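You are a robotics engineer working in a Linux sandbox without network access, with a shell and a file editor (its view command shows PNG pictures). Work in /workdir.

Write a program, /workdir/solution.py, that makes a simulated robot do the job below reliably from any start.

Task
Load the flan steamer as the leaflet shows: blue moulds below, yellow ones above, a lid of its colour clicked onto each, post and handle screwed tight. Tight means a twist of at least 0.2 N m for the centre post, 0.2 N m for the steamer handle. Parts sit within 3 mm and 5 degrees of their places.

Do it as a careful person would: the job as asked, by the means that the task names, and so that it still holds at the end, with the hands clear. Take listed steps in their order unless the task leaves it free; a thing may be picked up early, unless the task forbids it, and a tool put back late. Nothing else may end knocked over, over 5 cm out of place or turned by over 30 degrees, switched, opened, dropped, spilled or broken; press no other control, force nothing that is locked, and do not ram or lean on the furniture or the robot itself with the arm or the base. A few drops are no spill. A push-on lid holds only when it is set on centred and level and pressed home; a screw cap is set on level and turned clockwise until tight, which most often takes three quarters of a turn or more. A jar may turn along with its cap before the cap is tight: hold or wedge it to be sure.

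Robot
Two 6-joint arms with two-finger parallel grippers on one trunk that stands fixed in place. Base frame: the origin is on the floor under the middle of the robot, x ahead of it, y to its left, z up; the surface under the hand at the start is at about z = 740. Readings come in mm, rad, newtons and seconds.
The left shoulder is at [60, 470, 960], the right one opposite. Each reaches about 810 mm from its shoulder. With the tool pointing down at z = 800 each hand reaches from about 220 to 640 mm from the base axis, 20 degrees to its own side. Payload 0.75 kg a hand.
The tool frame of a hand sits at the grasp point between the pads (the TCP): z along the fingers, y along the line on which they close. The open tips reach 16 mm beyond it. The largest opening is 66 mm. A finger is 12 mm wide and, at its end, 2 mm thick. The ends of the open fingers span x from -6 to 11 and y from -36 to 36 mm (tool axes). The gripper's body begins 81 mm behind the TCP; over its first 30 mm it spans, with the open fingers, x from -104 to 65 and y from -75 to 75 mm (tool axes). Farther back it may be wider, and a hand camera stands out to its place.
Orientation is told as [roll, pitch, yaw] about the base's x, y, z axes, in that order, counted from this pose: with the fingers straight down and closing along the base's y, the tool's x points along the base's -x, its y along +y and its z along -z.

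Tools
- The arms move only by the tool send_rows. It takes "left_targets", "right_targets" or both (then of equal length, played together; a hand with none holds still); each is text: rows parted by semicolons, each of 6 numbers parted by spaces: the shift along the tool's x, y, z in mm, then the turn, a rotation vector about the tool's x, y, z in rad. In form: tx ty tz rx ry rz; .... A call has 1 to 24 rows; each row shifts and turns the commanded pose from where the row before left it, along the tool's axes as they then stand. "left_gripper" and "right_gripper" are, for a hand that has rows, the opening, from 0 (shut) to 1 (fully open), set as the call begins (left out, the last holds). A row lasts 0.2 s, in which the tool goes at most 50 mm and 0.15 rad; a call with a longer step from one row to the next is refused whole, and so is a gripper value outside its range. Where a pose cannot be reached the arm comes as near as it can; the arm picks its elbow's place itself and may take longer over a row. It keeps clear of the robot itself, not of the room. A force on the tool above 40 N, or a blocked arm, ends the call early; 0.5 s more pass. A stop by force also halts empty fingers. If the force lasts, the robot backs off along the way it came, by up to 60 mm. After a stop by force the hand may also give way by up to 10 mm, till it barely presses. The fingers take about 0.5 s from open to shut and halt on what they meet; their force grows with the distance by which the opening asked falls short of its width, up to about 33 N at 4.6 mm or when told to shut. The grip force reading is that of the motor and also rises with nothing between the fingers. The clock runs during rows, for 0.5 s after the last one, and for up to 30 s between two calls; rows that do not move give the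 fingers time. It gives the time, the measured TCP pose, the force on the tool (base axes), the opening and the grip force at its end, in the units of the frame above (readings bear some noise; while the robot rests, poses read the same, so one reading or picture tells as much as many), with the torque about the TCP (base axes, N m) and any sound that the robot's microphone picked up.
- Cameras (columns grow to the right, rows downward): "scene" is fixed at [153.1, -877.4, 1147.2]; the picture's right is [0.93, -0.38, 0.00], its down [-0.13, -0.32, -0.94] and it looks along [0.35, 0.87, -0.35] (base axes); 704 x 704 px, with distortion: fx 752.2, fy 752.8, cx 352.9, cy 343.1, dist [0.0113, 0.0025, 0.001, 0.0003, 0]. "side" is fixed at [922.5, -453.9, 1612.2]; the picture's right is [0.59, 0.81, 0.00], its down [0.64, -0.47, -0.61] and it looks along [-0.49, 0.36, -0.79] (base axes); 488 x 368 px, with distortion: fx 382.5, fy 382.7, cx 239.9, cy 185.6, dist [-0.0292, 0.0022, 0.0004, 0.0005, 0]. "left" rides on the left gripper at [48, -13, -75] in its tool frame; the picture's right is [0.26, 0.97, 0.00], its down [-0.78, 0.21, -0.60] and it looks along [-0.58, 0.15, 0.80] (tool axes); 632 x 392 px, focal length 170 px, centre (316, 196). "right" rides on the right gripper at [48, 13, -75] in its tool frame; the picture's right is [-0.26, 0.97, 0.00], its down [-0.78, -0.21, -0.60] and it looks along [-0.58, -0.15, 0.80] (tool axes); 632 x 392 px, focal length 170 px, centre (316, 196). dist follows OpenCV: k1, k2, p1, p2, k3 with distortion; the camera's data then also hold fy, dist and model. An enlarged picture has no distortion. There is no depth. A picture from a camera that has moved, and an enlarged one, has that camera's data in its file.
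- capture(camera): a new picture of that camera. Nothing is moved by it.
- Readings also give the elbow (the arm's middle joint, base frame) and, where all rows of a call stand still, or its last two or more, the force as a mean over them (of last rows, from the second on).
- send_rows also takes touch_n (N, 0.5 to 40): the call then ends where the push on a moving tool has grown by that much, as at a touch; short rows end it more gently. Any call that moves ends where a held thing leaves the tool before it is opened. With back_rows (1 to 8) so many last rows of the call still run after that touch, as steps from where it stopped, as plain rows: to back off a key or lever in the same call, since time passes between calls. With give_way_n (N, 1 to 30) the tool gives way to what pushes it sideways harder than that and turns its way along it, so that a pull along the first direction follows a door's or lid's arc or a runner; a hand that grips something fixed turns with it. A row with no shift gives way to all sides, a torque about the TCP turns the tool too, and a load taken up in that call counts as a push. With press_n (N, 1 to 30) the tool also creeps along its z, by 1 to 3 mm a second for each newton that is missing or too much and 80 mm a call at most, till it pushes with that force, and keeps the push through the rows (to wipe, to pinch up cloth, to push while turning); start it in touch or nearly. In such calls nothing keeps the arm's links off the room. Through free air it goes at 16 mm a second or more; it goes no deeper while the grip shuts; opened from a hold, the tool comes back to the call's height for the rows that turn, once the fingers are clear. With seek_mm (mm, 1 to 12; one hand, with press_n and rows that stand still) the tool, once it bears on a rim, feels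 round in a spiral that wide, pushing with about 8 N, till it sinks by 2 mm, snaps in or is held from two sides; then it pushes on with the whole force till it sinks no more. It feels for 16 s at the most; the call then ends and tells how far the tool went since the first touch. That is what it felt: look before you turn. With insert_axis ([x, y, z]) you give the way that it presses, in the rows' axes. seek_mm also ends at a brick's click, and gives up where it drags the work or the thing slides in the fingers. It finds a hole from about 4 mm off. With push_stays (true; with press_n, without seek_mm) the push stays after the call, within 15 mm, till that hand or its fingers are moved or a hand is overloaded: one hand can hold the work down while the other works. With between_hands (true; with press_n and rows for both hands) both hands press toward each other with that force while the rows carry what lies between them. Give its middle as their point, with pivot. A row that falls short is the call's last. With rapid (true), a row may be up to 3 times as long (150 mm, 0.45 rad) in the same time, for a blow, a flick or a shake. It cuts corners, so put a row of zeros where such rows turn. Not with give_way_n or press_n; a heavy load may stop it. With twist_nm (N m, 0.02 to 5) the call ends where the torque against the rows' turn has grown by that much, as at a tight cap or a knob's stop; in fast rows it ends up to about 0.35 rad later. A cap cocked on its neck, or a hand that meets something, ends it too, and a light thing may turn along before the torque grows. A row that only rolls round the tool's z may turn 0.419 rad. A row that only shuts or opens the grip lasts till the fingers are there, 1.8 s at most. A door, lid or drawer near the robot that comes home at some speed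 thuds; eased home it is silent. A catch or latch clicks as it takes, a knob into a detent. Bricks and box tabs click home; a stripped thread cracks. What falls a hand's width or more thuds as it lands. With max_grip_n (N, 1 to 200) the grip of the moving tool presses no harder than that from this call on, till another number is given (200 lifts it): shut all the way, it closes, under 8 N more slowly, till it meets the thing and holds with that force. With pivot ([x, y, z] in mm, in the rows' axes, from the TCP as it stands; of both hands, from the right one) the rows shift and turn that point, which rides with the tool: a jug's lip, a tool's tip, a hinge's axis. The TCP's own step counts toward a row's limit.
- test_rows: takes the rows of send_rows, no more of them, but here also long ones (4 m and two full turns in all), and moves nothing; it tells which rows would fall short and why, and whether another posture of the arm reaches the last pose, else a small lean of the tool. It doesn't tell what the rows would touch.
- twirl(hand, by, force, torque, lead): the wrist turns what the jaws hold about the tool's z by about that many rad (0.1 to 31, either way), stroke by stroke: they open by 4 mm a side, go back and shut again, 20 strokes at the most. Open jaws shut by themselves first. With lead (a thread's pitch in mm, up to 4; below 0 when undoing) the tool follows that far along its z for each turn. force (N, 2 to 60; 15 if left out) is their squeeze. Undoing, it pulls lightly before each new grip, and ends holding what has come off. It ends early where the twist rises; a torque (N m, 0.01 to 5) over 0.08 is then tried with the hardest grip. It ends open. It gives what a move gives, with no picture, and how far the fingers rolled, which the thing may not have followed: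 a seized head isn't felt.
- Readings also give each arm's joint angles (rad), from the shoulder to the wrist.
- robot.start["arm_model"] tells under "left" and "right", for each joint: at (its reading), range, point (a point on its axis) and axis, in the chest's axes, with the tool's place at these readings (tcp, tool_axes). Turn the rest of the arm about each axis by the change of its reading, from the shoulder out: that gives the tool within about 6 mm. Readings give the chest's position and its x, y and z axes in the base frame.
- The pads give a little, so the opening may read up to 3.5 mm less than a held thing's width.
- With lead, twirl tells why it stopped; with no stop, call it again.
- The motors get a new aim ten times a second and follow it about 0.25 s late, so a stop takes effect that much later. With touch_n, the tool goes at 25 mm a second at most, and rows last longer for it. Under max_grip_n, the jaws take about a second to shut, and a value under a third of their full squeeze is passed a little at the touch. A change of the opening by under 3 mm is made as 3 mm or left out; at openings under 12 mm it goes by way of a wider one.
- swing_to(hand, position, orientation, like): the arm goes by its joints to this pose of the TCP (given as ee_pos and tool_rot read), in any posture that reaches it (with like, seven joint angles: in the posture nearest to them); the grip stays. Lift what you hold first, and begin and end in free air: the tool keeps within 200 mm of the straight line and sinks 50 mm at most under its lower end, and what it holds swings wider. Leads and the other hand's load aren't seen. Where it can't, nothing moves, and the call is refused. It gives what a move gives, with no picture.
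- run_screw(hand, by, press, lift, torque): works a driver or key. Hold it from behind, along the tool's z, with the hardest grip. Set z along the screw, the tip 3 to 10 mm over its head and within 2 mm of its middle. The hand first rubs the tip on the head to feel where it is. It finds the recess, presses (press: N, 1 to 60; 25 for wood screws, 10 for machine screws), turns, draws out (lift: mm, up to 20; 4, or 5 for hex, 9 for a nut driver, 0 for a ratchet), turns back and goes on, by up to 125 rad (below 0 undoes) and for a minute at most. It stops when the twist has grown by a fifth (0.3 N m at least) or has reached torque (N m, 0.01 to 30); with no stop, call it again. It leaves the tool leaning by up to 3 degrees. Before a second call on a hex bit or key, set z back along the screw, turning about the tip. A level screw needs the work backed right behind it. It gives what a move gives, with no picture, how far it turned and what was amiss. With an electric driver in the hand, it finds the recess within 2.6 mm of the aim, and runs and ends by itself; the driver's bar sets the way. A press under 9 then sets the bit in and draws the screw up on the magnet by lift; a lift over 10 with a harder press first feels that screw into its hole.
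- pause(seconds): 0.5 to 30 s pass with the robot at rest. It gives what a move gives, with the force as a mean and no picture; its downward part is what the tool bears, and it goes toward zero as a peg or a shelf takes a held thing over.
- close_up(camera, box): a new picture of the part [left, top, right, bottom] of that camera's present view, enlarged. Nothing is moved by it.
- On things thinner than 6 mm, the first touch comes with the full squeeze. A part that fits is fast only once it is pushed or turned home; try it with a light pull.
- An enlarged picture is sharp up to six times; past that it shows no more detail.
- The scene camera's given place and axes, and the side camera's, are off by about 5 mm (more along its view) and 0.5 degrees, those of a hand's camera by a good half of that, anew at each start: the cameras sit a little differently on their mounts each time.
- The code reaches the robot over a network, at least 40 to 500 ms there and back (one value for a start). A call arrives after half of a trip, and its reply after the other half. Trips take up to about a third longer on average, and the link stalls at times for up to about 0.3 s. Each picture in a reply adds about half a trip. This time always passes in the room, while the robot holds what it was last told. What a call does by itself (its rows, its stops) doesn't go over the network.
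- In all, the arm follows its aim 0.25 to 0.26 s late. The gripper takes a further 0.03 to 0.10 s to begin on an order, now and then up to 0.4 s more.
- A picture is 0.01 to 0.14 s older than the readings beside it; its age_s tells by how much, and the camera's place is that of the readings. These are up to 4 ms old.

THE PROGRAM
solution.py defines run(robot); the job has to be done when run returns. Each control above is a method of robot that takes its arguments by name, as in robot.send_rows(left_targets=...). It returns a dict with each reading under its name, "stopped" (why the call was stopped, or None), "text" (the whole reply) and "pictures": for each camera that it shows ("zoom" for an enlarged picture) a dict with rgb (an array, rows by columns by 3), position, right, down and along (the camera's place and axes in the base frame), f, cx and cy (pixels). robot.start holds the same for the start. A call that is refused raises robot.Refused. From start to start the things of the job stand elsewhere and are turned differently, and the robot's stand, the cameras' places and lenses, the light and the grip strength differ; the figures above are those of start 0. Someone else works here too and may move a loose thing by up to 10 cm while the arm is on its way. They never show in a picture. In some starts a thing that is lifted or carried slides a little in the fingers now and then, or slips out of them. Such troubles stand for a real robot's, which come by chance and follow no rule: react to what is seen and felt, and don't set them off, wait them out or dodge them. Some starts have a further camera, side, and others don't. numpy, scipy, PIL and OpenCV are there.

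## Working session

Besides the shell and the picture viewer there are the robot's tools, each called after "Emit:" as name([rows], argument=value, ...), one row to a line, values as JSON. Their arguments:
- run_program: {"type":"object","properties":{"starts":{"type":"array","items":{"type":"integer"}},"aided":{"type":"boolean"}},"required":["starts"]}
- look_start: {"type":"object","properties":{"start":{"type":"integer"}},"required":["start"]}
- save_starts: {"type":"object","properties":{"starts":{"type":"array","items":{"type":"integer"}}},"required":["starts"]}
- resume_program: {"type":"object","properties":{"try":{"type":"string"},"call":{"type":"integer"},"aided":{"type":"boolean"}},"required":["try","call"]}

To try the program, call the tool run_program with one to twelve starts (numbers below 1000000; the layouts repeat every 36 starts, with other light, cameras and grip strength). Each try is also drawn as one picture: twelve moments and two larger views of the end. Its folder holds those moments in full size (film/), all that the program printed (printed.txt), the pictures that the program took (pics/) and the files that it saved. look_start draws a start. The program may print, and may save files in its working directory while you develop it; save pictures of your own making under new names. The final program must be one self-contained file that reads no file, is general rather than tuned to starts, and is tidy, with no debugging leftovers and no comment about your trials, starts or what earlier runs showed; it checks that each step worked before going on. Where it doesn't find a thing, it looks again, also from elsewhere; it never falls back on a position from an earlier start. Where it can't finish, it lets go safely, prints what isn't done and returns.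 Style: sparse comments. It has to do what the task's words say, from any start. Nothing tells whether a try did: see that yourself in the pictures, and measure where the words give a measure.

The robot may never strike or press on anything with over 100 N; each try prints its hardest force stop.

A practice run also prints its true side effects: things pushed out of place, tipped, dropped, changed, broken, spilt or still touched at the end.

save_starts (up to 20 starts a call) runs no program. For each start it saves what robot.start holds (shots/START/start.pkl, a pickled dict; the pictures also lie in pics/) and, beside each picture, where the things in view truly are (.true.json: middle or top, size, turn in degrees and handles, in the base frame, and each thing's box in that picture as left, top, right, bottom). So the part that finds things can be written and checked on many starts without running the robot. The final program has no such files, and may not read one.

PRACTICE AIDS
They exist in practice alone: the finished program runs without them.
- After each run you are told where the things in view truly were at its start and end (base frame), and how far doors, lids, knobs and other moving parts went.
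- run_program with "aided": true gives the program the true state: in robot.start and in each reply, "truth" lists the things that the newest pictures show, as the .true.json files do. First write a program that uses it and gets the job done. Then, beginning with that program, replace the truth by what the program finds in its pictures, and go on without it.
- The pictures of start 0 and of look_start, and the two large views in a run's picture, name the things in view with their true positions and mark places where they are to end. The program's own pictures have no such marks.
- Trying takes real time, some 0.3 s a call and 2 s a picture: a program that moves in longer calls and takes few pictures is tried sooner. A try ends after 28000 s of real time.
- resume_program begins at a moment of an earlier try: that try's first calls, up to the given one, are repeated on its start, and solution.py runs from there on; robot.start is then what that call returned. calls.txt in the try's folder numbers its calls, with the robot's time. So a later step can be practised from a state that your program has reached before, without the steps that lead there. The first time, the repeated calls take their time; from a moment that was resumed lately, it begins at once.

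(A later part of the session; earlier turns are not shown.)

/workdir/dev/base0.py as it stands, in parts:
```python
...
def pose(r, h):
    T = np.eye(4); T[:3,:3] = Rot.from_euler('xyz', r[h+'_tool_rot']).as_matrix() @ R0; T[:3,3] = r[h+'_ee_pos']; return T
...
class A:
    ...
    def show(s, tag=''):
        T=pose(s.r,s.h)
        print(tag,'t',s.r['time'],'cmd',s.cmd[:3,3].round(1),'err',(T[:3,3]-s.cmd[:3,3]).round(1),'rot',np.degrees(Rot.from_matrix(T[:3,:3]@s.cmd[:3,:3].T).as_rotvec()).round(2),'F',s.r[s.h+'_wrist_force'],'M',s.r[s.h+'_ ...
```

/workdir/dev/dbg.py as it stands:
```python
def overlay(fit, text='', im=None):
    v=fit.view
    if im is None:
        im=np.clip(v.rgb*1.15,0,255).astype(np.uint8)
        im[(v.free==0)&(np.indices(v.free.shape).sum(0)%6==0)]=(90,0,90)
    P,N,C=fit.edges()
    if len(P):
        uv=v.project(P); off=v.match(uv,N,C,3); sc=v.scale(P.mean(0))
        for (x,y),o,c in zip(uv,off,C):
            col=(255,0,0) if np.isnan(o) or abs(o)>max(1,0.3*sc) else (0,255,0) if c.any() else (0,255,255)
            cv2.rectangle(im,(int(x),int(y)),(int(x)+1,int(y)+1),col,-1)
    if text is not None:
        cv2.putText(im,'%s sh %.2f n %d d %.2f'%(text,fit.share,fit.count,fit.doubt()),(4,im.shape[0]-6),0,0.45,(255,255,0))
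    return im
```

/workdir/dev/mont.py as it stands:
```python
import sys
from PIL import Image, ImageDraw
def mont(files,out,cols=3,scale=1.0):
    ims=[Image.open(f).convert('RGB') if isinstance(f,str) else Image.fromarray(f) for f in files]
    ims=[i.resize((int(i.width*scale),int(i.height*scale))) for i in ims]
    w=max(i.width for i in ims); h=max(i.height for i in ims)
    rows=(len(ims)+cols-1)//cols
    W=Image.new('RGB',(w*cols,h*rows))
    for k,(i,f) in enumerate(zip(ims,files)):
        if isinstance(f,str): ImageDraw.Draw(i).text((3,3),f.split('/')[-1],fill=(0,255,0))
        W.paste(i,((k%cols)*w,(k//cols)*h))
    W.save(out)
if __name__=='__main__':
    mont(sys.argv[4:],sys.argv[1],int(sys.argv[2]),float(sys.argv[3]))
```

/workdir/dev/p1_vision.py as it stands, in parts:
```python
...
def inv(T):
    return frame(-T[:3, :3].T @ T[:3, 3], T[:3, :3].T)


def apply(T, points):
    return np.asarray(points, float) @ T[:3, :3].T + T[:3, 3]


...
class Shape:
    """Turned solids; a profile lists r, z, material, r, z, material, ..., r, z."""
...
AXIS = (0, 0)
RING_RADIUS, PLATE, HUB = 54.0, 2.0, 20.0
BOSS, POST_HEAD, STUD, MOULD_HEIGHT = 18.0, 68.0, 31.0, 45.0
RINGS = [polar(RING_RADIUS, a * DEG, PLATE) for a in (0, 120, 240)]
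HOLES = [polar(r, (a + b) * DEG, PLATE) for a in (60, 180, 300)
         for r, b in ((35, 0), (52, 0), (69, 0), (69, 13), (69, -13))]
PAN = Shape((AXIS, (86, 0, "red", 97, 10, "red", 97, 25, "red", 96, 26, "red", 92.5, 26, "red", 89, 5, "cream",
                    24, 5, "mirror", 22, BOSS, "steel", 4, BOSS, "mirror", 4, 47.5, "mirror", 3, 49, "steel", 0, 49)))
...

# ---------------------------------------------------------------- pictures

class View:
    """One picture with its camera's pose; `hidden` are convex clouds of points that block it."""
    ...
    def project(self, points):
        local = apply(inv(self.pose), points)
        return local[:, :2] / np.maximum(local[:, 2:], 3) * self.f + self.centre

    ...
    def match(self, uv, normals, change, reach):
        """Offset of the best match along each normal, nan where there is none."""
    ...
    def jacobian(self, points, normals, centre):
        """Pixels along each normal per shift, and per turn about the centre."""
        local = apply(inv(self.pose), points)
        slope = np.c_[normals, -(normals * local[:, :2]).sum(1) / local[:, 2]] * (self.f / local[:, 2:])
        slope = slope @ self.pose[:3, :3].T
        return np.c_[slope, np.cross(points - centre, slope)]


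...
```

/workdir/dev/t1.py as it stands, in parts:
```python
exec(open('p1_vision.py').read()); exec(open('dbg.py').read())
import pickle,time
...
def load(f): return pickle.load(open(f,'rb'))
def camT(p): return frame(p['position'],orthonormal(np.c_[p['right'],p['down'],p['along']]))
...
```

View /tmp/a.png

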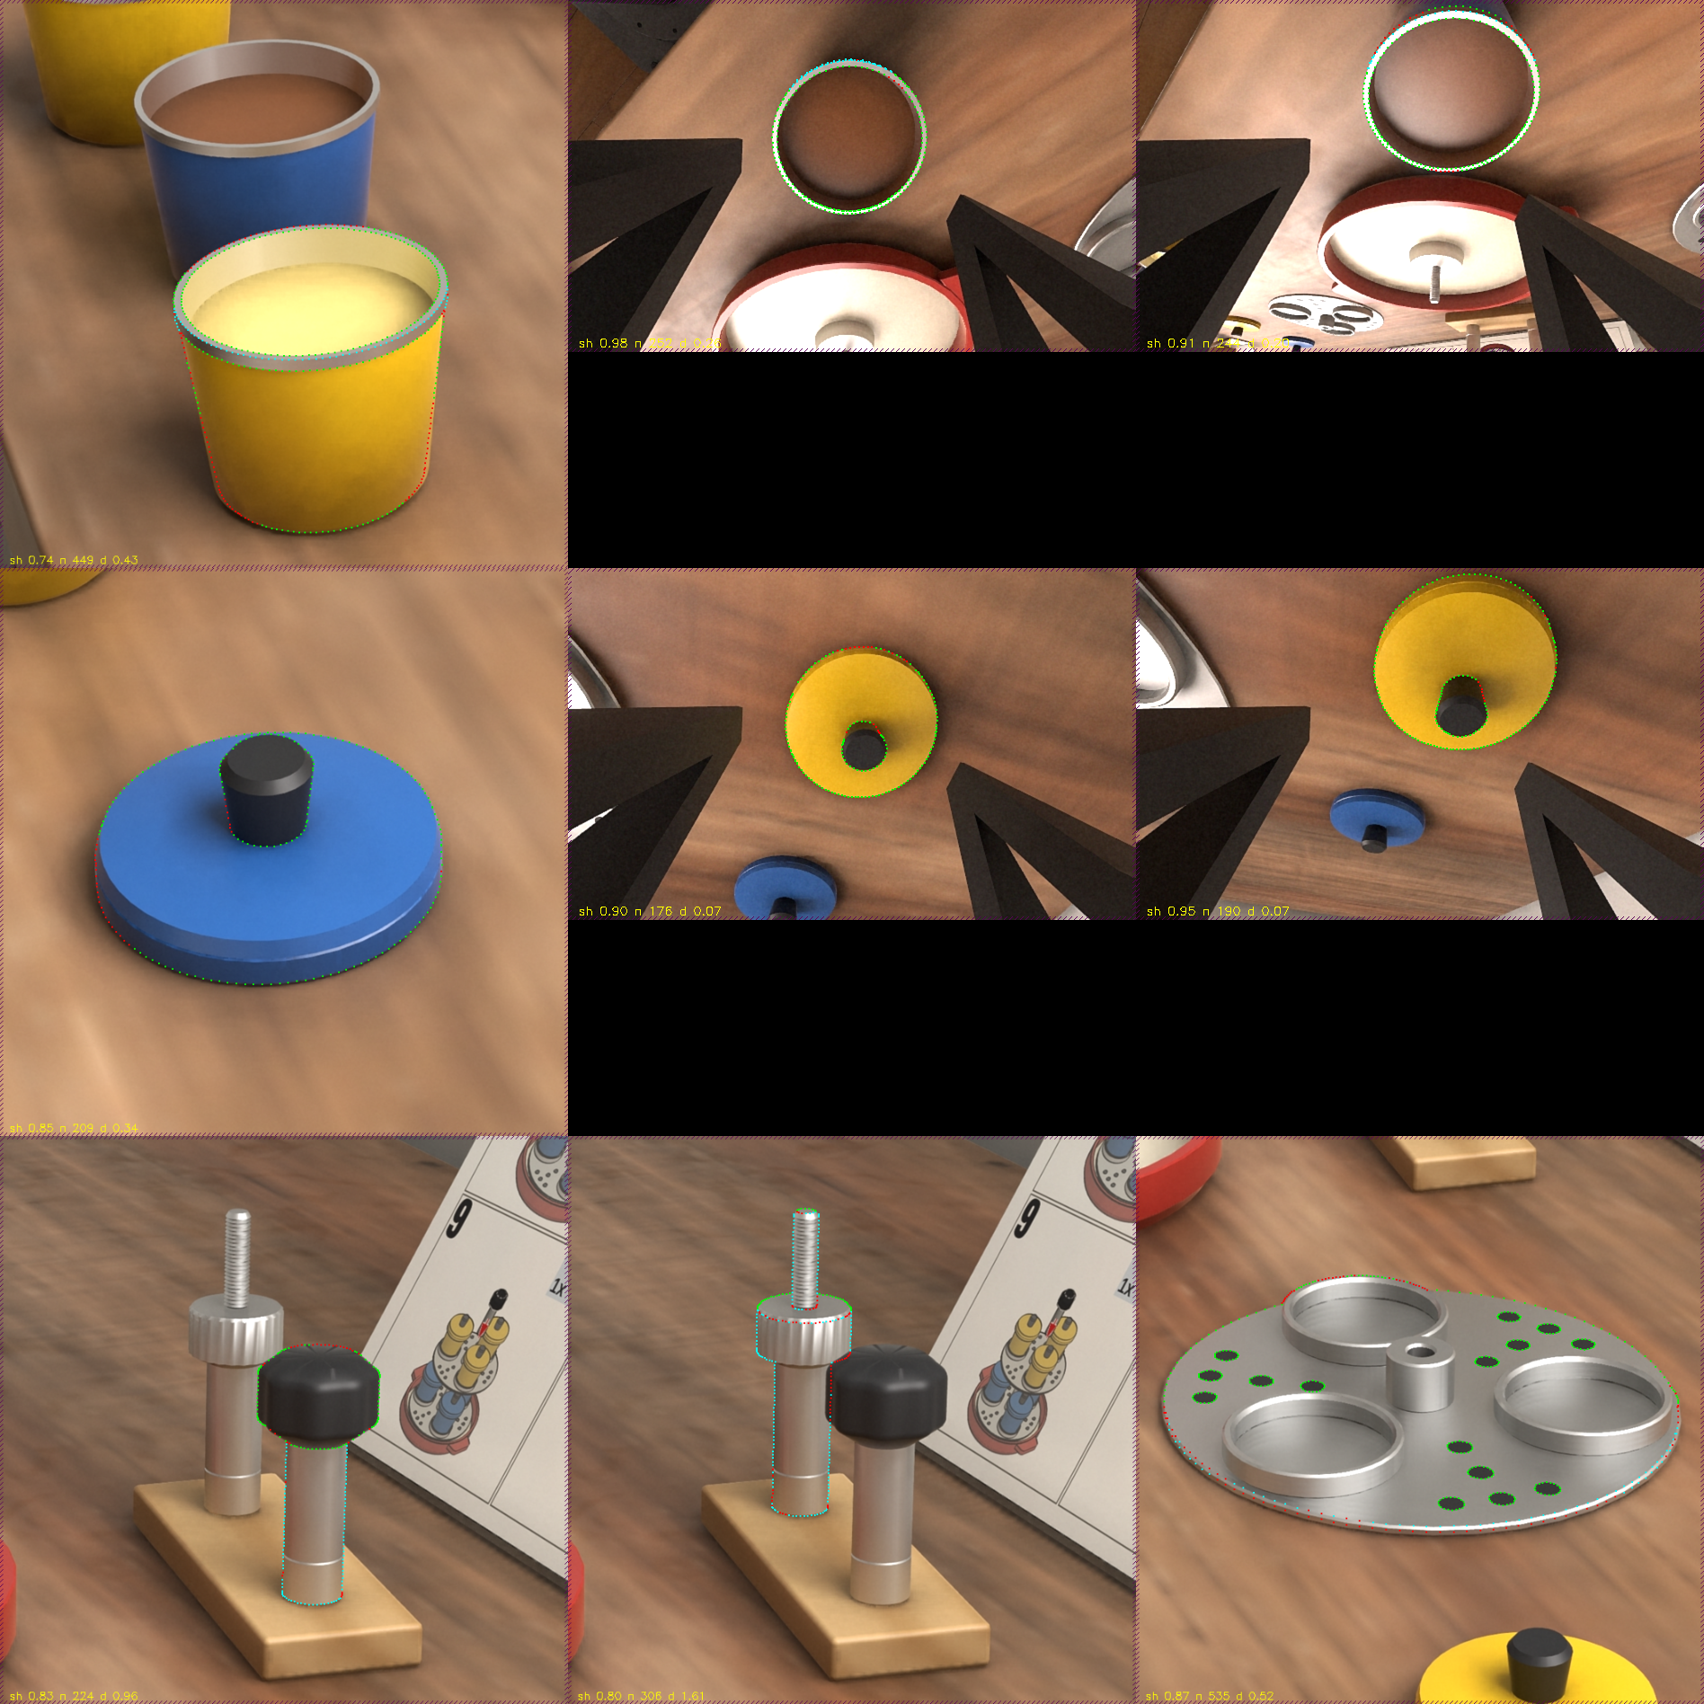

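```bash
cd /workdir/dev; python - <<'EOF'
import re
s=open('p1_vision.py').read()
a=s.index('PAN = Shape'); b=s.index('# ---------------------------------------------------------------- pictures')
new='''PAN = Shape((AXIS, (88, 0, "red", 97, 6, "red", 97, 23, "red", 96, 24, "red", 91.7, 24, "red", 91, 6, "cream",
                    24, 6, "mirror", 22, BOSS, "steel", 4, BOSS, "mirror", 4, 47.8, "mirror", 3, 49, "steel", 0, 49)))
RACK = Shape((AXIS, (82, 0, "mirror", 82, PLATE, "steel", 11, PLATE, "steel", 11, HUB, "steel", 0, HUB)),
             *[(c, (27.8, PLATE, "steel", 27.8, 8.5, "steel", 25, 8.5, "steel", 24.3, PLATE)) for c in RINGS],
             *[(c, (3.9, PLATE + 0.05, "dark", 0, PLATE + 0.05)) for c in HOLES])
MOULDS = {colour: Shape((AXIS, (0, 0, colour, 21, 0, colour, 22.6, 2, colour, 27.6, 42.4, "mirror", 28, 42.4, "mirror",
                                28, MOULD_HEIGHT, "steel", 26.4, MOULD_HEIGHT, filling, 25.5, 36, filling, 0, 36)))
          for colour, filling in (("blue", "cocoa"), ("yellow", "custard"))}
LIDS = {colour: Shape((AXIS, (0, 0, colour, 31.3, 0, colour, 31.3, 5.8, colour, 30.4, 8.6, colour, 7, 10.5, "dark",
                              8.5, 22.5, "dark", 6.6, 24.9, "dark", 0, 24.9))) for colour in ("blue", "yellow")}
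POST = Shape((AXIS, (9, 0, "mirror", 9, 51, "mirror", 15, 52.5, "mirror", 15, 67, "steel", 14.2, POST_HEAD, "steel",
                     4, POST_HEAD, "mirror", 4, 97.8, "mirror", 3, 99, "steel", 0, 99)))
HANDLE = Shape((AXIS, (9, 0, "mirror", 9, 49.5, "dark", 9.5, 49.5, "dark", 17.9, 56.3, "dark", 17.9, 70, "dark",
                       12.4, 75, "dark", 0, 76)))


'''
open('p1_vision.py','w').write(s[:a]+new+s[b:])
EOF
cat > layouts.py <<'EOF'
import json,glob,numpy as np
def layout(n):
    out=[]
    for f in glob.glob(f'/workdir/shots/{n}/pics/*.true.json'):
        for t in json.load(open(f))['things']:
            if not any(t['name']==u['name'] and np.hypot(*(np.array(t['centre'][:2])-u['centre'][:2]))<5 for u in out): out.append(t)
    return out
if __name__=='__main__':
    for n in range(20):
        L=layout(n); g=lambda k:[t for t in L if t['name']==k]
        pan=g('steamer pan')[0]['centre']; p=g('centre post')[0]; y=np.radians(p['yaw']); h=np.array(p['centre'][:2])+81*np.array([np.cos(y),np.sin(y)])
        f=lambda c:'(%d,%d|%d %d)'%(c[0],c[1],np.hypot(c[0]-60,c[1]-470),np.hypot(c[0]-60,c[1]+470))
        print(n,len(L),'pan',f(pan),'post',f(p['centre']),p['yaw'],'handle',f(h),'racks',*[f(t['centre']) for t in g('flan rack')], set(t['name'] for t in L)-{'steamer pan','flan rack','flan lid','flan mould','centre post'} or '')
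EOF
python layouts.py; python -c "
import pickle,numpy as np
s=pickle.load(open('/workdir/shots/0/start.pkl','rb'))
print(s.keys()); print(s['arm_model']['left']); print(s['pictures']['left'].keys())"
```

```text
0 16 pan (440,80|544 668) post (626,94|679 799) -98.0 handle (614,13|718 736) racks (510,324|473 912) (512,-170|783 542) 
1 16 pan (440,180|478 752) post (606,244|590 898) -60.0 handle (646,173|657 870) racks (522,440|462 1020) (503,-54|686 607) 
2 16 pan (440,80|544 668) post (594,104|647 783) -81.0 handle (606,23|705 736) racks (533,325|494 925) (540,-144|779 580) 
3 16 pan (440,130|509 710) post (634,149|657 844) -90.0 handle (634,68|700 786) racks (506,356|460 938) (568,-124|781 614) 
4 16 pan (440,180|478 752) post (605,208|604 869) -96.0 handle (596,127|636 802) racks (489,399|434 969) (478,-68|681 579) 
5 16 pan (440,80|544 668) post (597,97|653 780) -93.0 handle (592,16|699 721) racks (566,322|527 939) (553,-180|815 571) 
6 16 pan (440,80|544 668) post (583,97|642 771) -92.0 handle (580,16|690 711) racks (495,319|460 900) (578,-163|817 602) 
7 16 pan (440,80|544 668) post (591,135|627 804) -93.0 handle (586,54|671 743) racks (544,306|511 914) (507,-202|807 521) 
8 16 pan (440,80|544 668) post (585,106|638 779) -88.0 handle (587,25|690 723) racks (558,359|510 967) (478,-170|764 514) 
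9 16 pan (490,30|615 659) post (666,100|710 831) -95.0 handle (658,19|749 773) racks (556,279|531 898) (544,-230|851 540) 
10 16 pan (440,180|478 752) post (600,219|595 875) -76.0 handle (619,140|649 828) racks (483,426|425 990) (531,-68|715 619) 
11 16 pan (440,80|544 668) post (602,78|668 770) -92.0 handle (599,-2|717 713) racks (552,390|498 990) (513,-186|797 534) 
12 16 pan (440,80|544 668) post (614,114|658 804) -86.0 handle (619,33|709 752) racks (581,307|545 935) (647,-141|847 672) 
13 16 pan (440,80|544 668) post (642,139|669 842) -98.0 handle (630,58|703 778) racks (495,319|460 900) (588,-193|847 596) 
14 16 pan (440,80|544 668) post (606,166|624 838) -88.0 handle (608,85|670 780) racks (521,318|485 912) (505,-160|771 542) 
15 16 pan (440,80|544 668) post (607,91|665 783) -103.0 handle (588,12|699 715) racks (489,362|442 936) (501,-157|766 540) 
16 16 pan (440,80|544 668) post (595,98|651 780) -76.0 handle (614,19|714 739) racks (518,318|482 911) (580,-135|797 618) 
17 16 pan (440,80|544 668) post (584,135|621 800) -90.0 handle (584,54|669 741) racks (512,317|477 907) (551,-159|797 581) 
18 16 pan (440,80|544 668) post (591,139|625 807) -94.0 handle (585,58|667 744) racks (467,293|443 864) (486,-168|767 522) 
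19 16 pan (440,130|509 710) post (591,167|611 829) -75.0 handle (611,88|670 785) racks (520,373|470 960) (569,-113|773 621) 
dict_keys(['stopped', 'text', 'time', 'left_ee_pos', 'left_tool_rot', 'left_wrist_force', 'left_ft_torque', 'left_width', 'left_gripper_force', 'left_joint angles', 'left_elbow', 'right_ee_pos', 'right_tool_rot', 'right_wrist_force', 'right_ft_torque', 'right_width', 'right_gripper_force', 'right_joint angles', 'right_elbow', 'chest position', 'chest axes', 'pictures', 'arm_model'])
{'at': [0.89204, 0.22375, 0.0, 1.44129, 0.00105, 1.49959, 0.88785], 'range': [[-3.05433, 3.05433], [-1.81514, 1.22173], [0.0, 0.0], [0.03491, 3.10669], [-3.05433, 3.05433], [-1.8326, 2.19911], [-3.05433, 3.05433]], 'point': [[60.0, 470.0, -48.0], [60.0, 470.0, 0.0], [60.0, 470.0, 0.0], [138.3, 373.0, 279.3], [263.3, 218.0, 260.5], [325.8, 140.5, 251.1], [324.2, 142.3, 146.3]], 'axis': [[0.0, 0.0, -1.0], [0.7783, 0.6279, 0.0], [0.0, 0.0, 0.0], [0.7783, 0.6279, 0.0], [-0.6251, 0.7749, 0.0942], [0.7783, 0.6279, -0.001], [0.0153, -0.0173, 0.9997]], 'slides': [False, False, False, False, False, False, False], 'tcp': [322.8, 144.0, 51.4], 'tool_axes': [[-0.9999, 0.0031, 0.0145], [0.0034, 0.9998, 0.0173], [-0.0145, 0.0173, -0.9997]]}
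dict_keys(['position', 'right', 'down', 'along', 'f', 'cx', 'cy', 'age_s', 'rgb'])
```

```bash
cd /workdir/dev; cat base0.py > ../solution.py; cat >> ../solution.py <<'EOF'

from PIL import Image
def run(robot):
    def snap(name,c,b=None):
        r=robot.close_up(camera=c,box=b) if b else robot.capture(camera=c)
        pic=r['pictures']['zoom' if b else c]; pic['r']=last[0]; Image.fromarray(pic['rgb']).save(name+'.png'); pickle.dump(pic,open(name+'.pkl','wb'))
    last=[None]
    def grip(g,h='right'):
        r=robot.send_rows(**{h+'_targets':';'.join(['0 0 0 0 0 0']*5),h+'_gripper':g}); last[0]={k:v for k,v in r.items() if k not in('pictures','truth')}
    robot.swing_to(hand='left',position=[350,500,1000],orientation=[0,0,0])
    for i,(yaw,g) in enumerate(((-0.38,1),(-0.38-np.pi/2+np.pi,1),(-0.38+np.pi/2,0))):
        robot.swing_to(hand='right',position=[430,-190,860],orientation=[0,0,yaw]); grip(g)
        snap('hand%d'%i,'scene',[150,100,550,500])
EOF
```

```text
(no output)
```

Emit:
run_program(starts=[0])

```text
start 0: the program ran to its end; ended at 12 s after 10 calls; force stops 0; side effects: none; picture: runs/008_start0/film.png
truly, at the start (base frame, mm): steamer pan middle [440.0, 80.0, 764.0], turned -90.0 degrees; flan rack middle [510.0, 324.0, 750.0], turned -89.0 degrees; flan mould middle [306.0, 184.0, 762.0], turned -89.0 degrees; flan mould middle [312.0, -145.0, 762.0], turned -89.0 degrees; flan mould middle [359.0, 421.0, 762.0], turned -58.0 degrees; flan rack middle [512.0, -170.0, 750.0], turned -5.0 degrees; flan mould middle [301.0, -53.0, 762.0], turned -88.0 degrees; flan mould middle [301.0, 326.0, 762.0], turned -92.0 degrees; flan mould middle [300.0, -240.0, 762.0], turned -73.0 degrees; flan lid middle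 [316.0, -363.0, 752.0], turned 139.0 degrees; flan lid middle [578.0, 483.0, 752.0], turned -174.0 degrees; flan lid middle [587.0, -368.0, 752.0], turned -104.0 degrees; centre post middle [626.0, 94.0, 803.0], turned -98.0 degrees; flan lid middle [342.0, 598.0, 752.0], turned -42.0 degrees; flan lid middle [460.0, -343.0, 752.0], turned -107.0 degrees; flan lid middle [462.0, 497.0, 752.0], turned -25.0 degrees
truly, at the end (base frame, mm): steamer pan middle [440.0, 80.0, 764.0], turned -90.0 degrees; flan rack middle [510.0, 324.0, 750.0], turned -89.0 degrees; flan mould middle [306.0, 184.0, 762.0], turned -89.0 degrees; flan mould middle [312.0, -145.0, 762.0], turned -89.0 degrees; flan mould middle [359.0, 421.0, 762.0], turned -58.0 degrees; flan rack middle [512.0, -170.0, 750.0], turned -5.0 degrees; flan mould middle [301.0, -53.0, 762.0], turned -88.0 degrees; flan mould middle [301.0, 326.0, 762.0], turned -92.0 degrees; flan mould middle [300.0, -240.0, 762.0], turned -73.0 degrees; flan lid middle [316.0, -363.0, 752.0], turned 139.0 degrees; flan lid middle [578.0, 483.0, 752.0], turned -174.0 degrees; flan lid middle [587.0, -368.0, 752.0], turned -104.0 degrees; centre post middle [626.0, 94.0, 803.0], turned -98.0 degrees; flan lid middle [342.0, 598.0, 752.0], turned -42.0 degrees; flan lid middle [460.0, -343.0, 752.0], turned -107.0 degrees; flan lid middle [462.0, 497.0, 752.0], turned -25.0 degrees
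```

```bash
cd /workdir/dev; cat > hb.py <<'EOF'
from t1 import *
from base0 import pose
ims=[]
for i in range(3):
    p=load(f'../runs/008_start0/hand{i}.pkl'); v=View(p,camT(p)); T=pose(p['r'],'right'); im=p['rgb'].copy(); im=np.clip(im*1.5,0,255).astype(np.uint8)
    for z in range(20,-221,-20):
        a=v.project(apply(T,[[-120,0,z],[120,0,z]] if i==0 else [[0,-120,z],[0,120,z]])).astype(int); cv2.line(im,tuple(a[0]),tuple(a[1]),(0,255,0) if z%100==0 else (0,120,0),1)
    for x in range(-120,121,20):
        a=v.project(apply(T,[[x,0,20],[x,0,-220]] if i==0 else [[0,x,20],[0,x,-220]])).astype(int); cv2.line(im,tuple(a[0]),tuple(a[1]),(0,255,0) if x%100==0 else (0,120,0),1)
    ims.append(im)
mont(ims,'/tmp/a.png',3)
EOF
python hb.py
```

```text
(no output)
```

View /tmp/a.png

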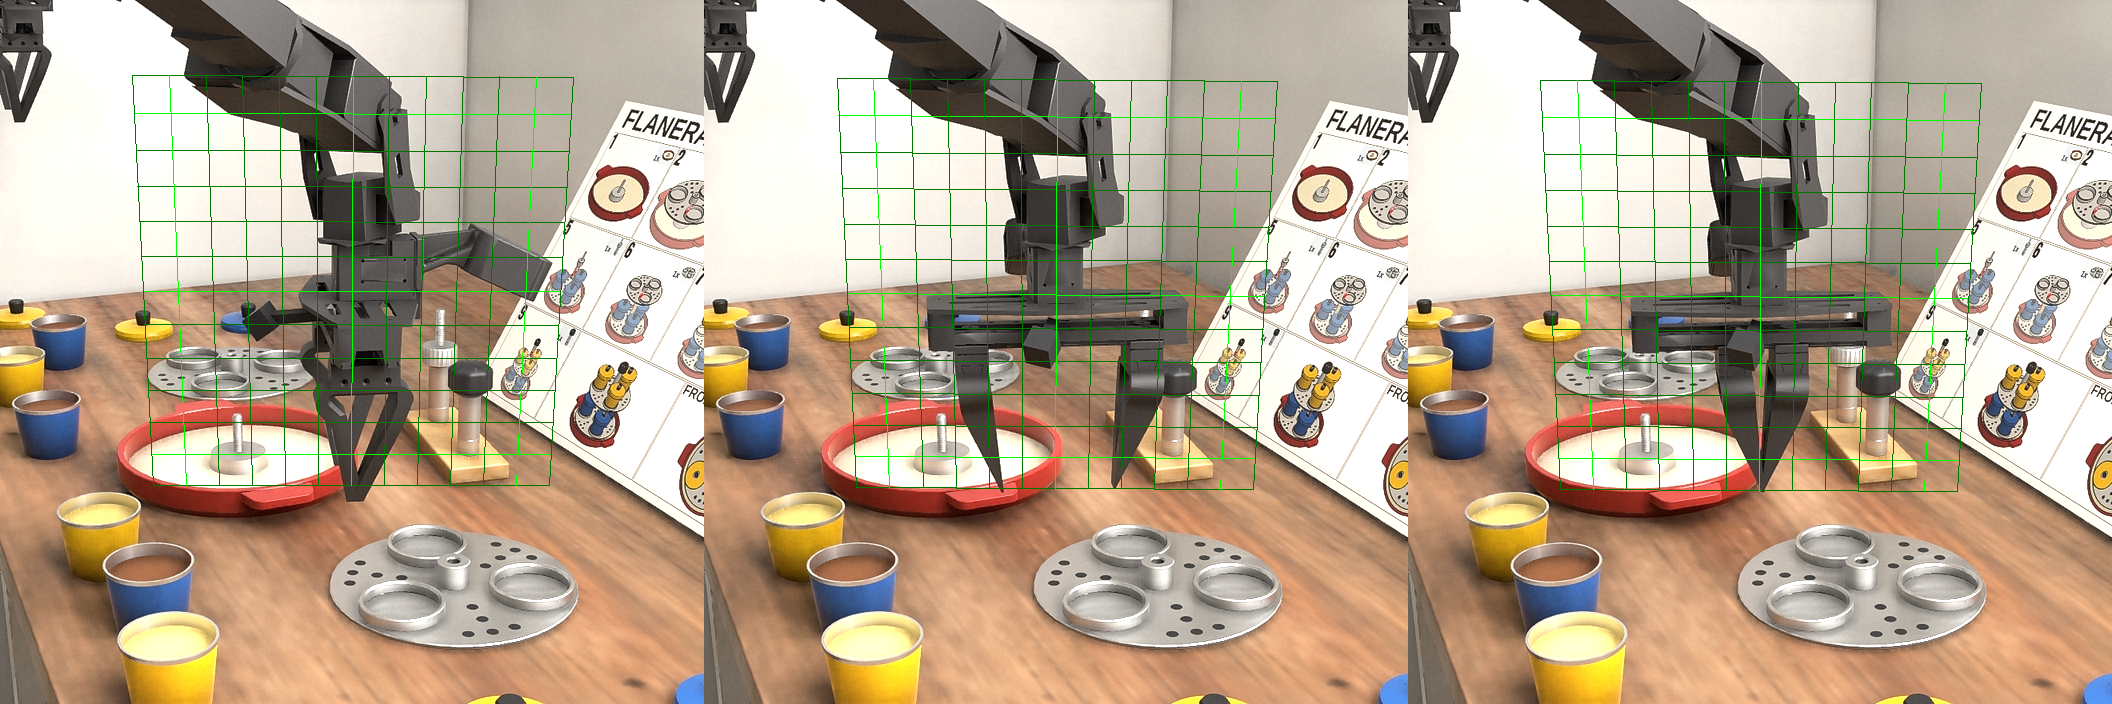

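```bash
cd /workdir/dev; cat > f1.py <<'EOF'
from t1 import *
from base0 import pose
TIP=16.
def finger(side,width,back=45.,flare=(0.195,0.37)):
    return np.array([(x,side*y,TIP-h) for h in (0,back) for x in (-5-flare[0]*h,5+flare[1]*h) for y in (width/2+0.1*h,width/2+1.7+0.355*h)])
def aim(picture,mount,width,show=None):
    view=View(picture,mount); tips=[]
    points,tangents=[],[]
    for side in (1,-1):
        corners=finger(side,width,36); ring=cv2.convexHull(view.project(corners).astype(np.float32),returnPoints=False).ravel()
        for a,b in zip(ring,np.roll(ring,-1)):
            if min(a,b)<4:
                n=int(np.linalg.norm(corners[b]-corners[a])/1.0)
                points+=[corners[a]+(corners[b]-corners[a])*(i+0.5)/n for i in range(n)]; tangents+=[corners[b]-corners[a]]*n
    points,tangents=np.array(points),np.array(tangents)
    normals=(view.project(points+1e-3*tangents)-view.project(points))[:,::-1]*[1,-1]; normals/=np.linalg.norm(normals,axis=1)[:,None]
    change=np.tile([0,0,1.0],(len(points),1)); shift=np.zeros(3)
    ticks=np.arange(-12,12.1,1.5); grid=np.array([(x,y,z) for x in ticks for y in ticks for z in ticks])
    uv=view.project((points[::3]+grid[:,None]).reshape(-1,3)).reshape(len(grid),-1,2)
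    a,b=(cv2.remap(view.look[...,2],(uv+s*normals[::3]).astype(np.float32),None,cv2.INTER_LINEAR) for s in (2.5,-2.5))
    shift=grid[np.minimum(a-b,0.8).sum(1).argmax()]
    for reach in (4,3,2,2):
        off=view.match(view.project(points+shift),normals,change,reach); ok=~np.isnan(off); off=np.nan_to_num(off)
        J=view.jacobian(points+shift,normals,0)[:,:3]; w=ok/(1+(2*off/reach)**2)**2
        shift=shift+np.linalg.solve(J.T*w@J+0.01*np.eye(3),J.T@(w*off))
    if show is not None:
        im=np.clip(view.rgb*1.5,0,255).astype(np.uint8)[80:330,130:500]; im=cv2.resize(im,None,fx=2,fy=2)
        for (x,y) in view.project(points+shift): cv2.circle(im,(int((x-130)*2+0.5),int((y-80)*2+0.5)),1,(0,255,0))
        show.append(im)
    return shift,np.mean(ok&(abs(off)<0.8)),np.std(off[ok])
if __name__=='__main__':
  ims=[]
  for h in ('left','right'):
    S=[]
    for n in range(20):
        s=load(f'../shots/{n}/start.pkl'); p=s['pictures'][h]; m=inv(pose(s,h))@camT(p)
        sh,q,sd=aim(p,m,s[h+'_width'],ims if n<3 else None); S.append(np.r_[sh,q,sd,m[:3,3],p['f'],p['cx'],p['cy']])
    S=np.array(S); print(h); print(S[:8]); print('mean',S.mean(0)); print('sd',S.std(0)); print('minq',S[:,3].min())
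  mont(ims,'/tmp/a.png',3,0.85)
  for n in ('pan_hi','pan_hi_z0'):
    p=load(f'../runs/004_start0/{n}.pkl'); print({k:v for k,v in p.items() if k not in('rgb','r')})
EOF
python f1.py
```

```text
left
[[  6.23  -3.    -3.82   0.26   1.27  47.99 -13.12 -74.97 170.2  316.   196.  ]
 [  1.87   3.16   6.13   0.29   1.31  48.22 -13.21 -74.55 170.2  316.   196.  ]
 [ -1.18   1.44   1.74   0.34   1.26  48.05 -12.59 -75.1  170.2  316.   196.  ]
 [  2.96   1.46  -8.91   0.2    1.41  48.93 -12.62 -75.35 170.2  316.   196.  ]
 [  5.31   1.65  -6.34   0.24   1.34  48.45 -12.85 -74.92 170.2  316.   196.  ]
 [  2.99  -1.69  -5.59   0.29   1.31  48.33 -13.04 -75.   170.2  316.   196.  ]
 [  3.16  -0.35  -1.94   0.32   1.24  48.25 -13.14 -75.13 170.2  316.   196.  ]
 [  1.2   -1.3    2.48   0.29   1.34  47.83 -12.39 -75.15 170.2  316.   196.  ]]
mean [  1.72   0.17  -0.57   0.29   1.3   48.25 -12.86 -75.06 170.2  316.   196.  ]
sd [2.4  2.35 4.31 0.04 0.05 0.33 0.29 0.18 0.   0.   0.  ]
minq 0.20114942528735633
right
[[  0.64   0.41  -3.26   0.28   1.36  47.7   13.03 -74.75 170.2  316.   196.  ]
 [  8.84   4.73  -9.66   0.16   1.37  47.9   13.01 -74.89 170.2  316.   196.  ]
 [  4.18   4.29   1.33   0.29   1.35  49.83  13.29 -73.85 170.2  316.   196.  ]
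 [  5.94   4.34 -10.06   0.21   1.25  48.49  12.39 -74.98 170.2  316.   196.  ]
 [  5.83   4.65 -11.28   0.17   1.46  48.13  12.4  -75.08 170.2  316.   196.  ]
 [  1.73   0.2    2.16   0.34   1.32  47.97  12.46 -74.89 170.2  316.   196.  ]
 [  2.5    1.14  -7.65   0.19   1.4   47.83  12.94 -74.76 170.2  316.   196.  ]
 [ -3.     1.48   3.02   0.33   1.29  48.06  13.47 -74.97 170.2  316.   196.  ]]
mean [  1.4    1.09  -2.5    0.27   1.33  48.01  12.73 -74.63 170.2  316.   196.  ]
sd [3.09 2.09 4.79 0.06 0.05 0.64 0.44 0.56 0.   0.   0.  ]
minq 0.16091954022988506
{'position': array([398.4, 108.5, 977. ]), 'right': array([ 0.51,  0.86, -0.01]), 'down': array([ 0.69, -0.41,  0.59]), 'along': array([ 0.51, -0.31, -0.8 ]), 'f': 170.2, 'cx': 316.0, 'cy': 196.0, 'age_s': 0.037, 'reading': {'stopped': None, 'text': "time: 16.3\nleft_ee_pos: [440.7, 83.1, 901.9]\nleft_tool_rot: [-0.005, 0.0, -0.796]\nleft_wrist_force: [-8.3, 7.5, -0.9]\nleft_mean force: [-7.31, 6.92, -1.05]\nleft_ft_torque: [-0.03, -0.05, 0.1]\nleft_width: 65.9\nleft_gripper_force: 0.0\nleft_joint angles: [0.792, 0.737, 0.0, 0.969, 0.005, 1.436, -0.005]\nleft_elbow: [233.0, 295.1, 1142.3]\nright_ee_pos: [334.0, -112.9, 1032.5]\nright_tool_rot: [-0.014, 0.01, 0.007]\nright_wrist_force: [1.0, 0.5, 0.6]\nright_mean force: [0.39, 0.38, 0.36]\nright_ft_torque: [0.01, 0.04, 0.01]\nright_width: 65.9\nright_gripper_force: 0.1\nright_joint angles: [0.916, 0.332, 0.0, 1.213, 0.0, 1.616, 0.909]\nright_elbow: [154.0, -347.9, 1224.1]\nleft joints allow a turn about the tool's z of: [2.967, -2.967]\nchest position: [0.1, 0.1, 960.0]\nchest axes: [[1.0, 0.0, 0.0], [0.0, 1.0, 0.0], [0.0, 0.0, 1.0]]", 'time': 16.3, 'left_ee_pos': [440.7, 83.1, 901.9], 'left_tool_rot': [-0.005, 0.0, -0.796], 'left_wrist_force': [-8.3, 7.5, -0.9],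 'left_mean force': [-7.31, 6.92, -1.05], 'left_ft_torque': [-0.03, -0.05, 0.1], 'left_width': 65.9, 'left_gripper_force': 0.0, 'left_joint angles': [0.792, 0.737, 0.0, 0.969, 0.005, 1.436, -0.005], 'left_elbow': [233.0, 295.1, 1142.3], 'right_ee_pos': [334.0, -112.9, 1032.5], 'right_tool_rot': [-0.014, 0.01, 0.007], 'right_wrist_force': [1.0, 0.5, 0.6], 'right_mean force': [0.39, 0.38, 0.36], 'right_ft_torque': [0.01, 0.04, 0.01], 'right_width': 65.9, 'right_gripper_force': 0.1, 'right_joint angles': [0.916, 0.332, 0.0, 1.213, 0.0, 1.616, 0.909], 'right_elbow': [154.0, -347.9, 1224.1], "left joints allow a turn about the tool's z of": [2.967, -2.967], 'chest position': [0.1, 0.1, 960.0], 'chest axes': [[1.0, 0.0, 0.0], [0.0, 1.0, 0.0], [0.0, 0.0, 1.0]], 'truth': [{'name': 'steamer pan', 'centre': [440.0, 80.0, 764.0], 'size': [232.0, 194.0, 49.0], 'yaw': -90.0, 'tilt': 0, 'foot_top_z': [740.0, 789.0]}, {'name': 'flan rack', 'centre': [510.0, 324.0, 750.0], 'size': [164.0, 165.0, 20.0], 'yaw': -89.0, 'tilt': 0, 'foot_top_z': [740.0, 760.0]}, {'name': 'flan mould', 'centre': [306.0, 184.0, 762.0], 'size': [56.0, 56.0, 45.0], 'yaw': -89.0, 'tilt': 0, 'foot_top_z': [740.0, 785.0]}, {'name': 'flan mould', 'centre': [312.0, -145.0, 762.0], 'size': [56.0, 56.0, 45.0], 'yaw': -89.0, 'tilt': 0, 'foot_top_z': [740.0, 785.0]}, {'name': 'flan mould', 'centre': [359.0, 421.0, 762.0], 'size': [56.0, 56.0, 45.0], 'yaw': -58.0, 'tilt': 0, 'foot_top_z': [740.0, 785.0]}, {'name': 'flan rack', 'centre': [512.0, -170.0, 750.0], 'size': [164.0, 165.0, 20.0], 'yaw': -5.0, 'tilt': 0, 'foot_top_z': [740.0, 760.0]}, {'name': 'flan mould', 'centre': [301.0, -53.0, 762.0], 'size': [56.0, 56.0, 45.0], 'yaw': -88.0, 'tilt': 0, 'foot_top_z': [740.0, 785.0]}, {'name': 'flan mould', 'centre': [301.0,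 326.0, 762.0], 'size': [56.0, 56.0, 45.0], 'yaw': -92.0, 'tilt': 0, 'foot_top_z': [740.0, 785.0]}, {'name': 'flan mould', 'centre': [300.0, -240.0, 762.0], 'size': [56.0, 56.0, 45.0], 'yaw': -73.0, 'tilt': 0, 'foot_top_z': [740.0, 785.0]}, {'name': 'flan lid', 'centre': [316.0, -363.0, 752.0], 'size': [63.0, 63.0, 25.0], 'yaw': 139.0, 'tilt': 0, 'foot_top_z': [740.0, 765.0]}, {'name': 'flan lid', 'centre': [578.0, 483.0, 752.0], 'size': [63.0, 63.0, 25.0], 'yaw': -174.0, 'tilt': 0, 'foot_top_z': [740.0, 765.0]}, {'name': 'flan lid', 'centre': [587.0, -368.0, 752.0], 'size': [63.0, 63.0, 25.0], 'yaw': -104.0, 'tilt': 0, 'foot_top_z': [740.0, 765.0]}, {'name': 'centre post', 'centre': [626.0, 94.0, 803.0], 'size': [30.0, 30.0, 99.0], 'yaw': -98.0, 'tilt': 0, 'foot_top_z': [754.0, 853.0]}, {'name': 'flan lid', 'centre': [342.0, 598.0, 752.0], 'size': [63.0, 63.0, 25.0], 'yaw': -42.0, 'tilt': 0, 'foot_top_z': [740.0, 765.0]}, {'name': 'flan lid', 'centre': [460.0, -343.0, 752.0], 'size': [63.0, 63.0, 25.0], 'yaw': -107.0, 'tilt': 0, 'foot_top_z': [740.0, 765.0]}, {'name': 'flan lid', 'centre': [462.0, 497.0, 752.0], 'size': [63.0, 63.0, 25.0], 'yaw': -25.0, 'tilt': 0, 'foot_top_z': [740.0, 765.0]}]}, 'cmd': array([[ -0.7 ,   0.72,   0.  , 440.  ],
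       [  0.72,   0.7 ,   0.  ,  80.  ],
       [  0.  ,   0.  ,  -1.  , 900.  ],
       [  0.  ,   0.  ,   0.  ,   1.  ]])}
{'position': array([398.4, 108.4, 977. ]), 'right': array([ 0.51,  0.86, -0.01]), 'down': array([ 0.69, -0.41,  0.59]), 'along': array([ 0.51, -0.31, -0.8 ]), 'f': 340.3, 'cx': 316.0, 'cy': 272.0, 'age_s': 0.053, 'reading': {'stopped': None, 'text': "time: 16.3\nleft_ee_pos: [440.7, 83.1, 901.9]\nleft_tool_rot: [-0.005, 0.0, -0.796]\nleft_wrist_force: [-8.3, 7.5, -0.9]\nleft_mean force: [-7.31, 6.92, -1.05]\nleft_ft_torque: [-0.03, -0.05, 0.1]\nleft_width: 65.9\nleft_gripper_force: 0.0\nleft_joint angles: [0.792, 0.737, 0.0, 0.969, 0.005, 1.436, -0.005]\nleft_elbow: [233.0, 295.1, 1142.3]\nright_ee_pos: [334.0, -112.9, 1032.5]\nright_tool_rot: [-0.014, 0.01, 0.007]\nright_wrist_force: [1.0, 0.5, 0.6]\nright_mean force: [0.39, 0.38, 0.36]\nright_ft_torque: [0.01, 0.04, 0.01]\nright_width: 65.9\nright_gripper_force: 0.1\nright_joint angles: [0.916, 0.332, 0.0, 1.213, 0.0, 1.616, 0.909]\nright_elbow: [154.0, -347.9, 1224.1]\nleft joints allow a turn about the tool's z of: [2.967, -2.967]\nchest position: [0.1, 0.1, 960.0]\nchest axes: [[1.0, 0.0, 0.0], [0.0, 1.0, 0.0], [0.0, 0.0, 1.0]]", 'time': 16.3, 'left_ee_pos': [440.7, 83.1, 901.9], 'left_tool_rot': [-0.005, 0.0, -0.796], 'left_wrist_force': [-8.3, 7.5, -0.9], 'left_mean force': [-7.31, 6.92, -1.05], 'left_ft_torque': [-0.03, -0.05, 0.1], 'left_width': 65.9, 'left_gripper_force': 0.0, 'left_joint angles': [0.792, 0.737, 0.0, 0.969, 0.005, 1.436, -0.005], 'left_elbow': [233.0, 295.1, 1142.3], 'right_ee_pos': [334.0, -112.9, 1032.5], 'right_tool_rot': [-0.014, 0.01, 0.007], 'right_wrist_force': [1.0, 0.5, 0.6], 'right_mean force': [0.39, 0.38, 0.36], 'right_ft_torque': [0.01, 0.04, 0.01], 'right_width':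 65.9, 'right_gripper_force': 0.1, 'right_joint angles': [0.916, 0.332, 0.0, 1.213, 0.0, 1.616, 0.909], 'right_elbow': [154.0, -347.9, 1224.1], "left joints allow a turn about the tool's z of": [2.967, -2.967], 'chest position': [0.1, 0.1, 960.0], 'chest axes': [[1.0, 0.0, 0.0], [0.0, 1.0, 0.0], [0.0, 0.0, 1.0]], 'truth': [{'name': 'steamer pan', 'centre': [440.0, 80.0, 764.0], 'size': [232.0, 194.0, 49.0], 'yaw': -90.0, 'tilt': 0, 'foot_top_z': [740.0, 789.0]}, {'name': 'flan rack', 'centre': [510.0, 324.0, 750.0], 'size': [164.0, 165.0, 20.0], 'yaw': -89.0, 'tilt': 0, 'foot_top_z': [740.0, 760.0]}, {'name': 'flan mould', 'centre': [306.0, 184.0, 762.0], 'size': [56.0, 56.0, 45.0], 'yaw': -89.0, 'tilt': 0, 'foot_top_z': [740.0, 785.0]}, {'name': 'flan mould', 'centre': [312.0, -145.0, 762.0], 'size': [56.0, 56.0, 45.0], 'yaw': -89.0, 'tilt': 0, 'foot_top_z': [740.0, 785.0]}, {'name': 'flan mould', 'centre': [359.0, 421.0, 762.0], 'size': [56.0, 56.0, 45.0], 'yaw': -58.0, 'tilt': 0, 'foot_top_z': [740.0, 785.0]}, {'name': 'flan rack', 'centre': [512.0, -170.0, 750.0], 'size': [164.0, 165.0, 20.0], 'yaw': -5.0, 'tilt': 0, 'foot_top_z': [740.0, 760.0]}, {'name': 'flan mould', 'centre': [301.0, -53.0, 762.0], 'size': [56.0, 56.0, 45.0], 'yaw': -88.0, 'tilt': 0, 'foot_top_z': [740.0, 785.0]}, {'name': 'flan mould', 'centre': [301.0, 326.0, 762.0], 'size': [56.0, 56.0, 45.0], 'yaw': -92.0, 'tilt': 0, 'foot_top_z': [740.0, 785.0]}, {'name': 'flan mould', 'centre': [300.0, -240.0, 762.0], 'size': [56.0, 56.0, 45.0], 'yaw': -73.0, 'tilt': 0, 'foot_top_z': [740.0, 785.0]}, {'name': 'flan lid', 'centre': [316.0, -363.0, 752.0], 'size': [63.0, 63.0, 25.0], 'yaw': 139.0, 'tilt': 0, 'foot_top_z': [740.0, 765.0]}, {'name': 'flan lid', 'centre': [578.0, 483.0, 752.0], 'size': [63.0, 63.0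, 25.0], 'yaw': -174.0, 'tilt': 0, 'foot_top_z': [740.0, 765.0]}, {'name': 'flan lid', 'centre': [587.0, -368.0, 752.0], 'size': [63.0, 63.0, 25.0], 'yaw': -104.0, 'tilt': 0, 'foot_top_z': [740.0, 765.0]}, {'name': 'centre post', 'centre': [626.0, 94.0, 803.0], 'size': [30.0, 30.0, 99.0], 'yaw': -98.0, 'tilt': 0, 'foot_top_z': [754.0, 853.0]}, {'name': 'flan lid', 'centre': [342.0, 598.0, 752.0], 'size': [63.0, 63.0, 25.0], 'yaw': -42.0, 'tilt': 0, 'foot_top_z': [740.0, 765.0]}, {'name': 'flan lid', 'centre': [460.0, -343.0, 752.0], 'size': [63.0, 63.0, 25.0], 'yaw': -107.0, 'tilt': 0, 'foot_top_z': [740.0, 765.0]}, {'name': 'flan lid', 'centre': [462.0, 497.0, 752.0], 'size': [63.0, 63.0, 25.0], 'yaw': -25.0, 'tilt': 0, 'foot_top_z': [740.0, 765.0]}]}, 'cmd': array([[ -0.7 ,   0.72,   0.  , 440.  ],
       [  0.72,   0.7 ,   0.  ,  80.  ],
       [  0.  ,   0.  ,  -1.  , 900.  ],
       [  0.  ,   0.  ,   0.  ,   1.  ]])}
```

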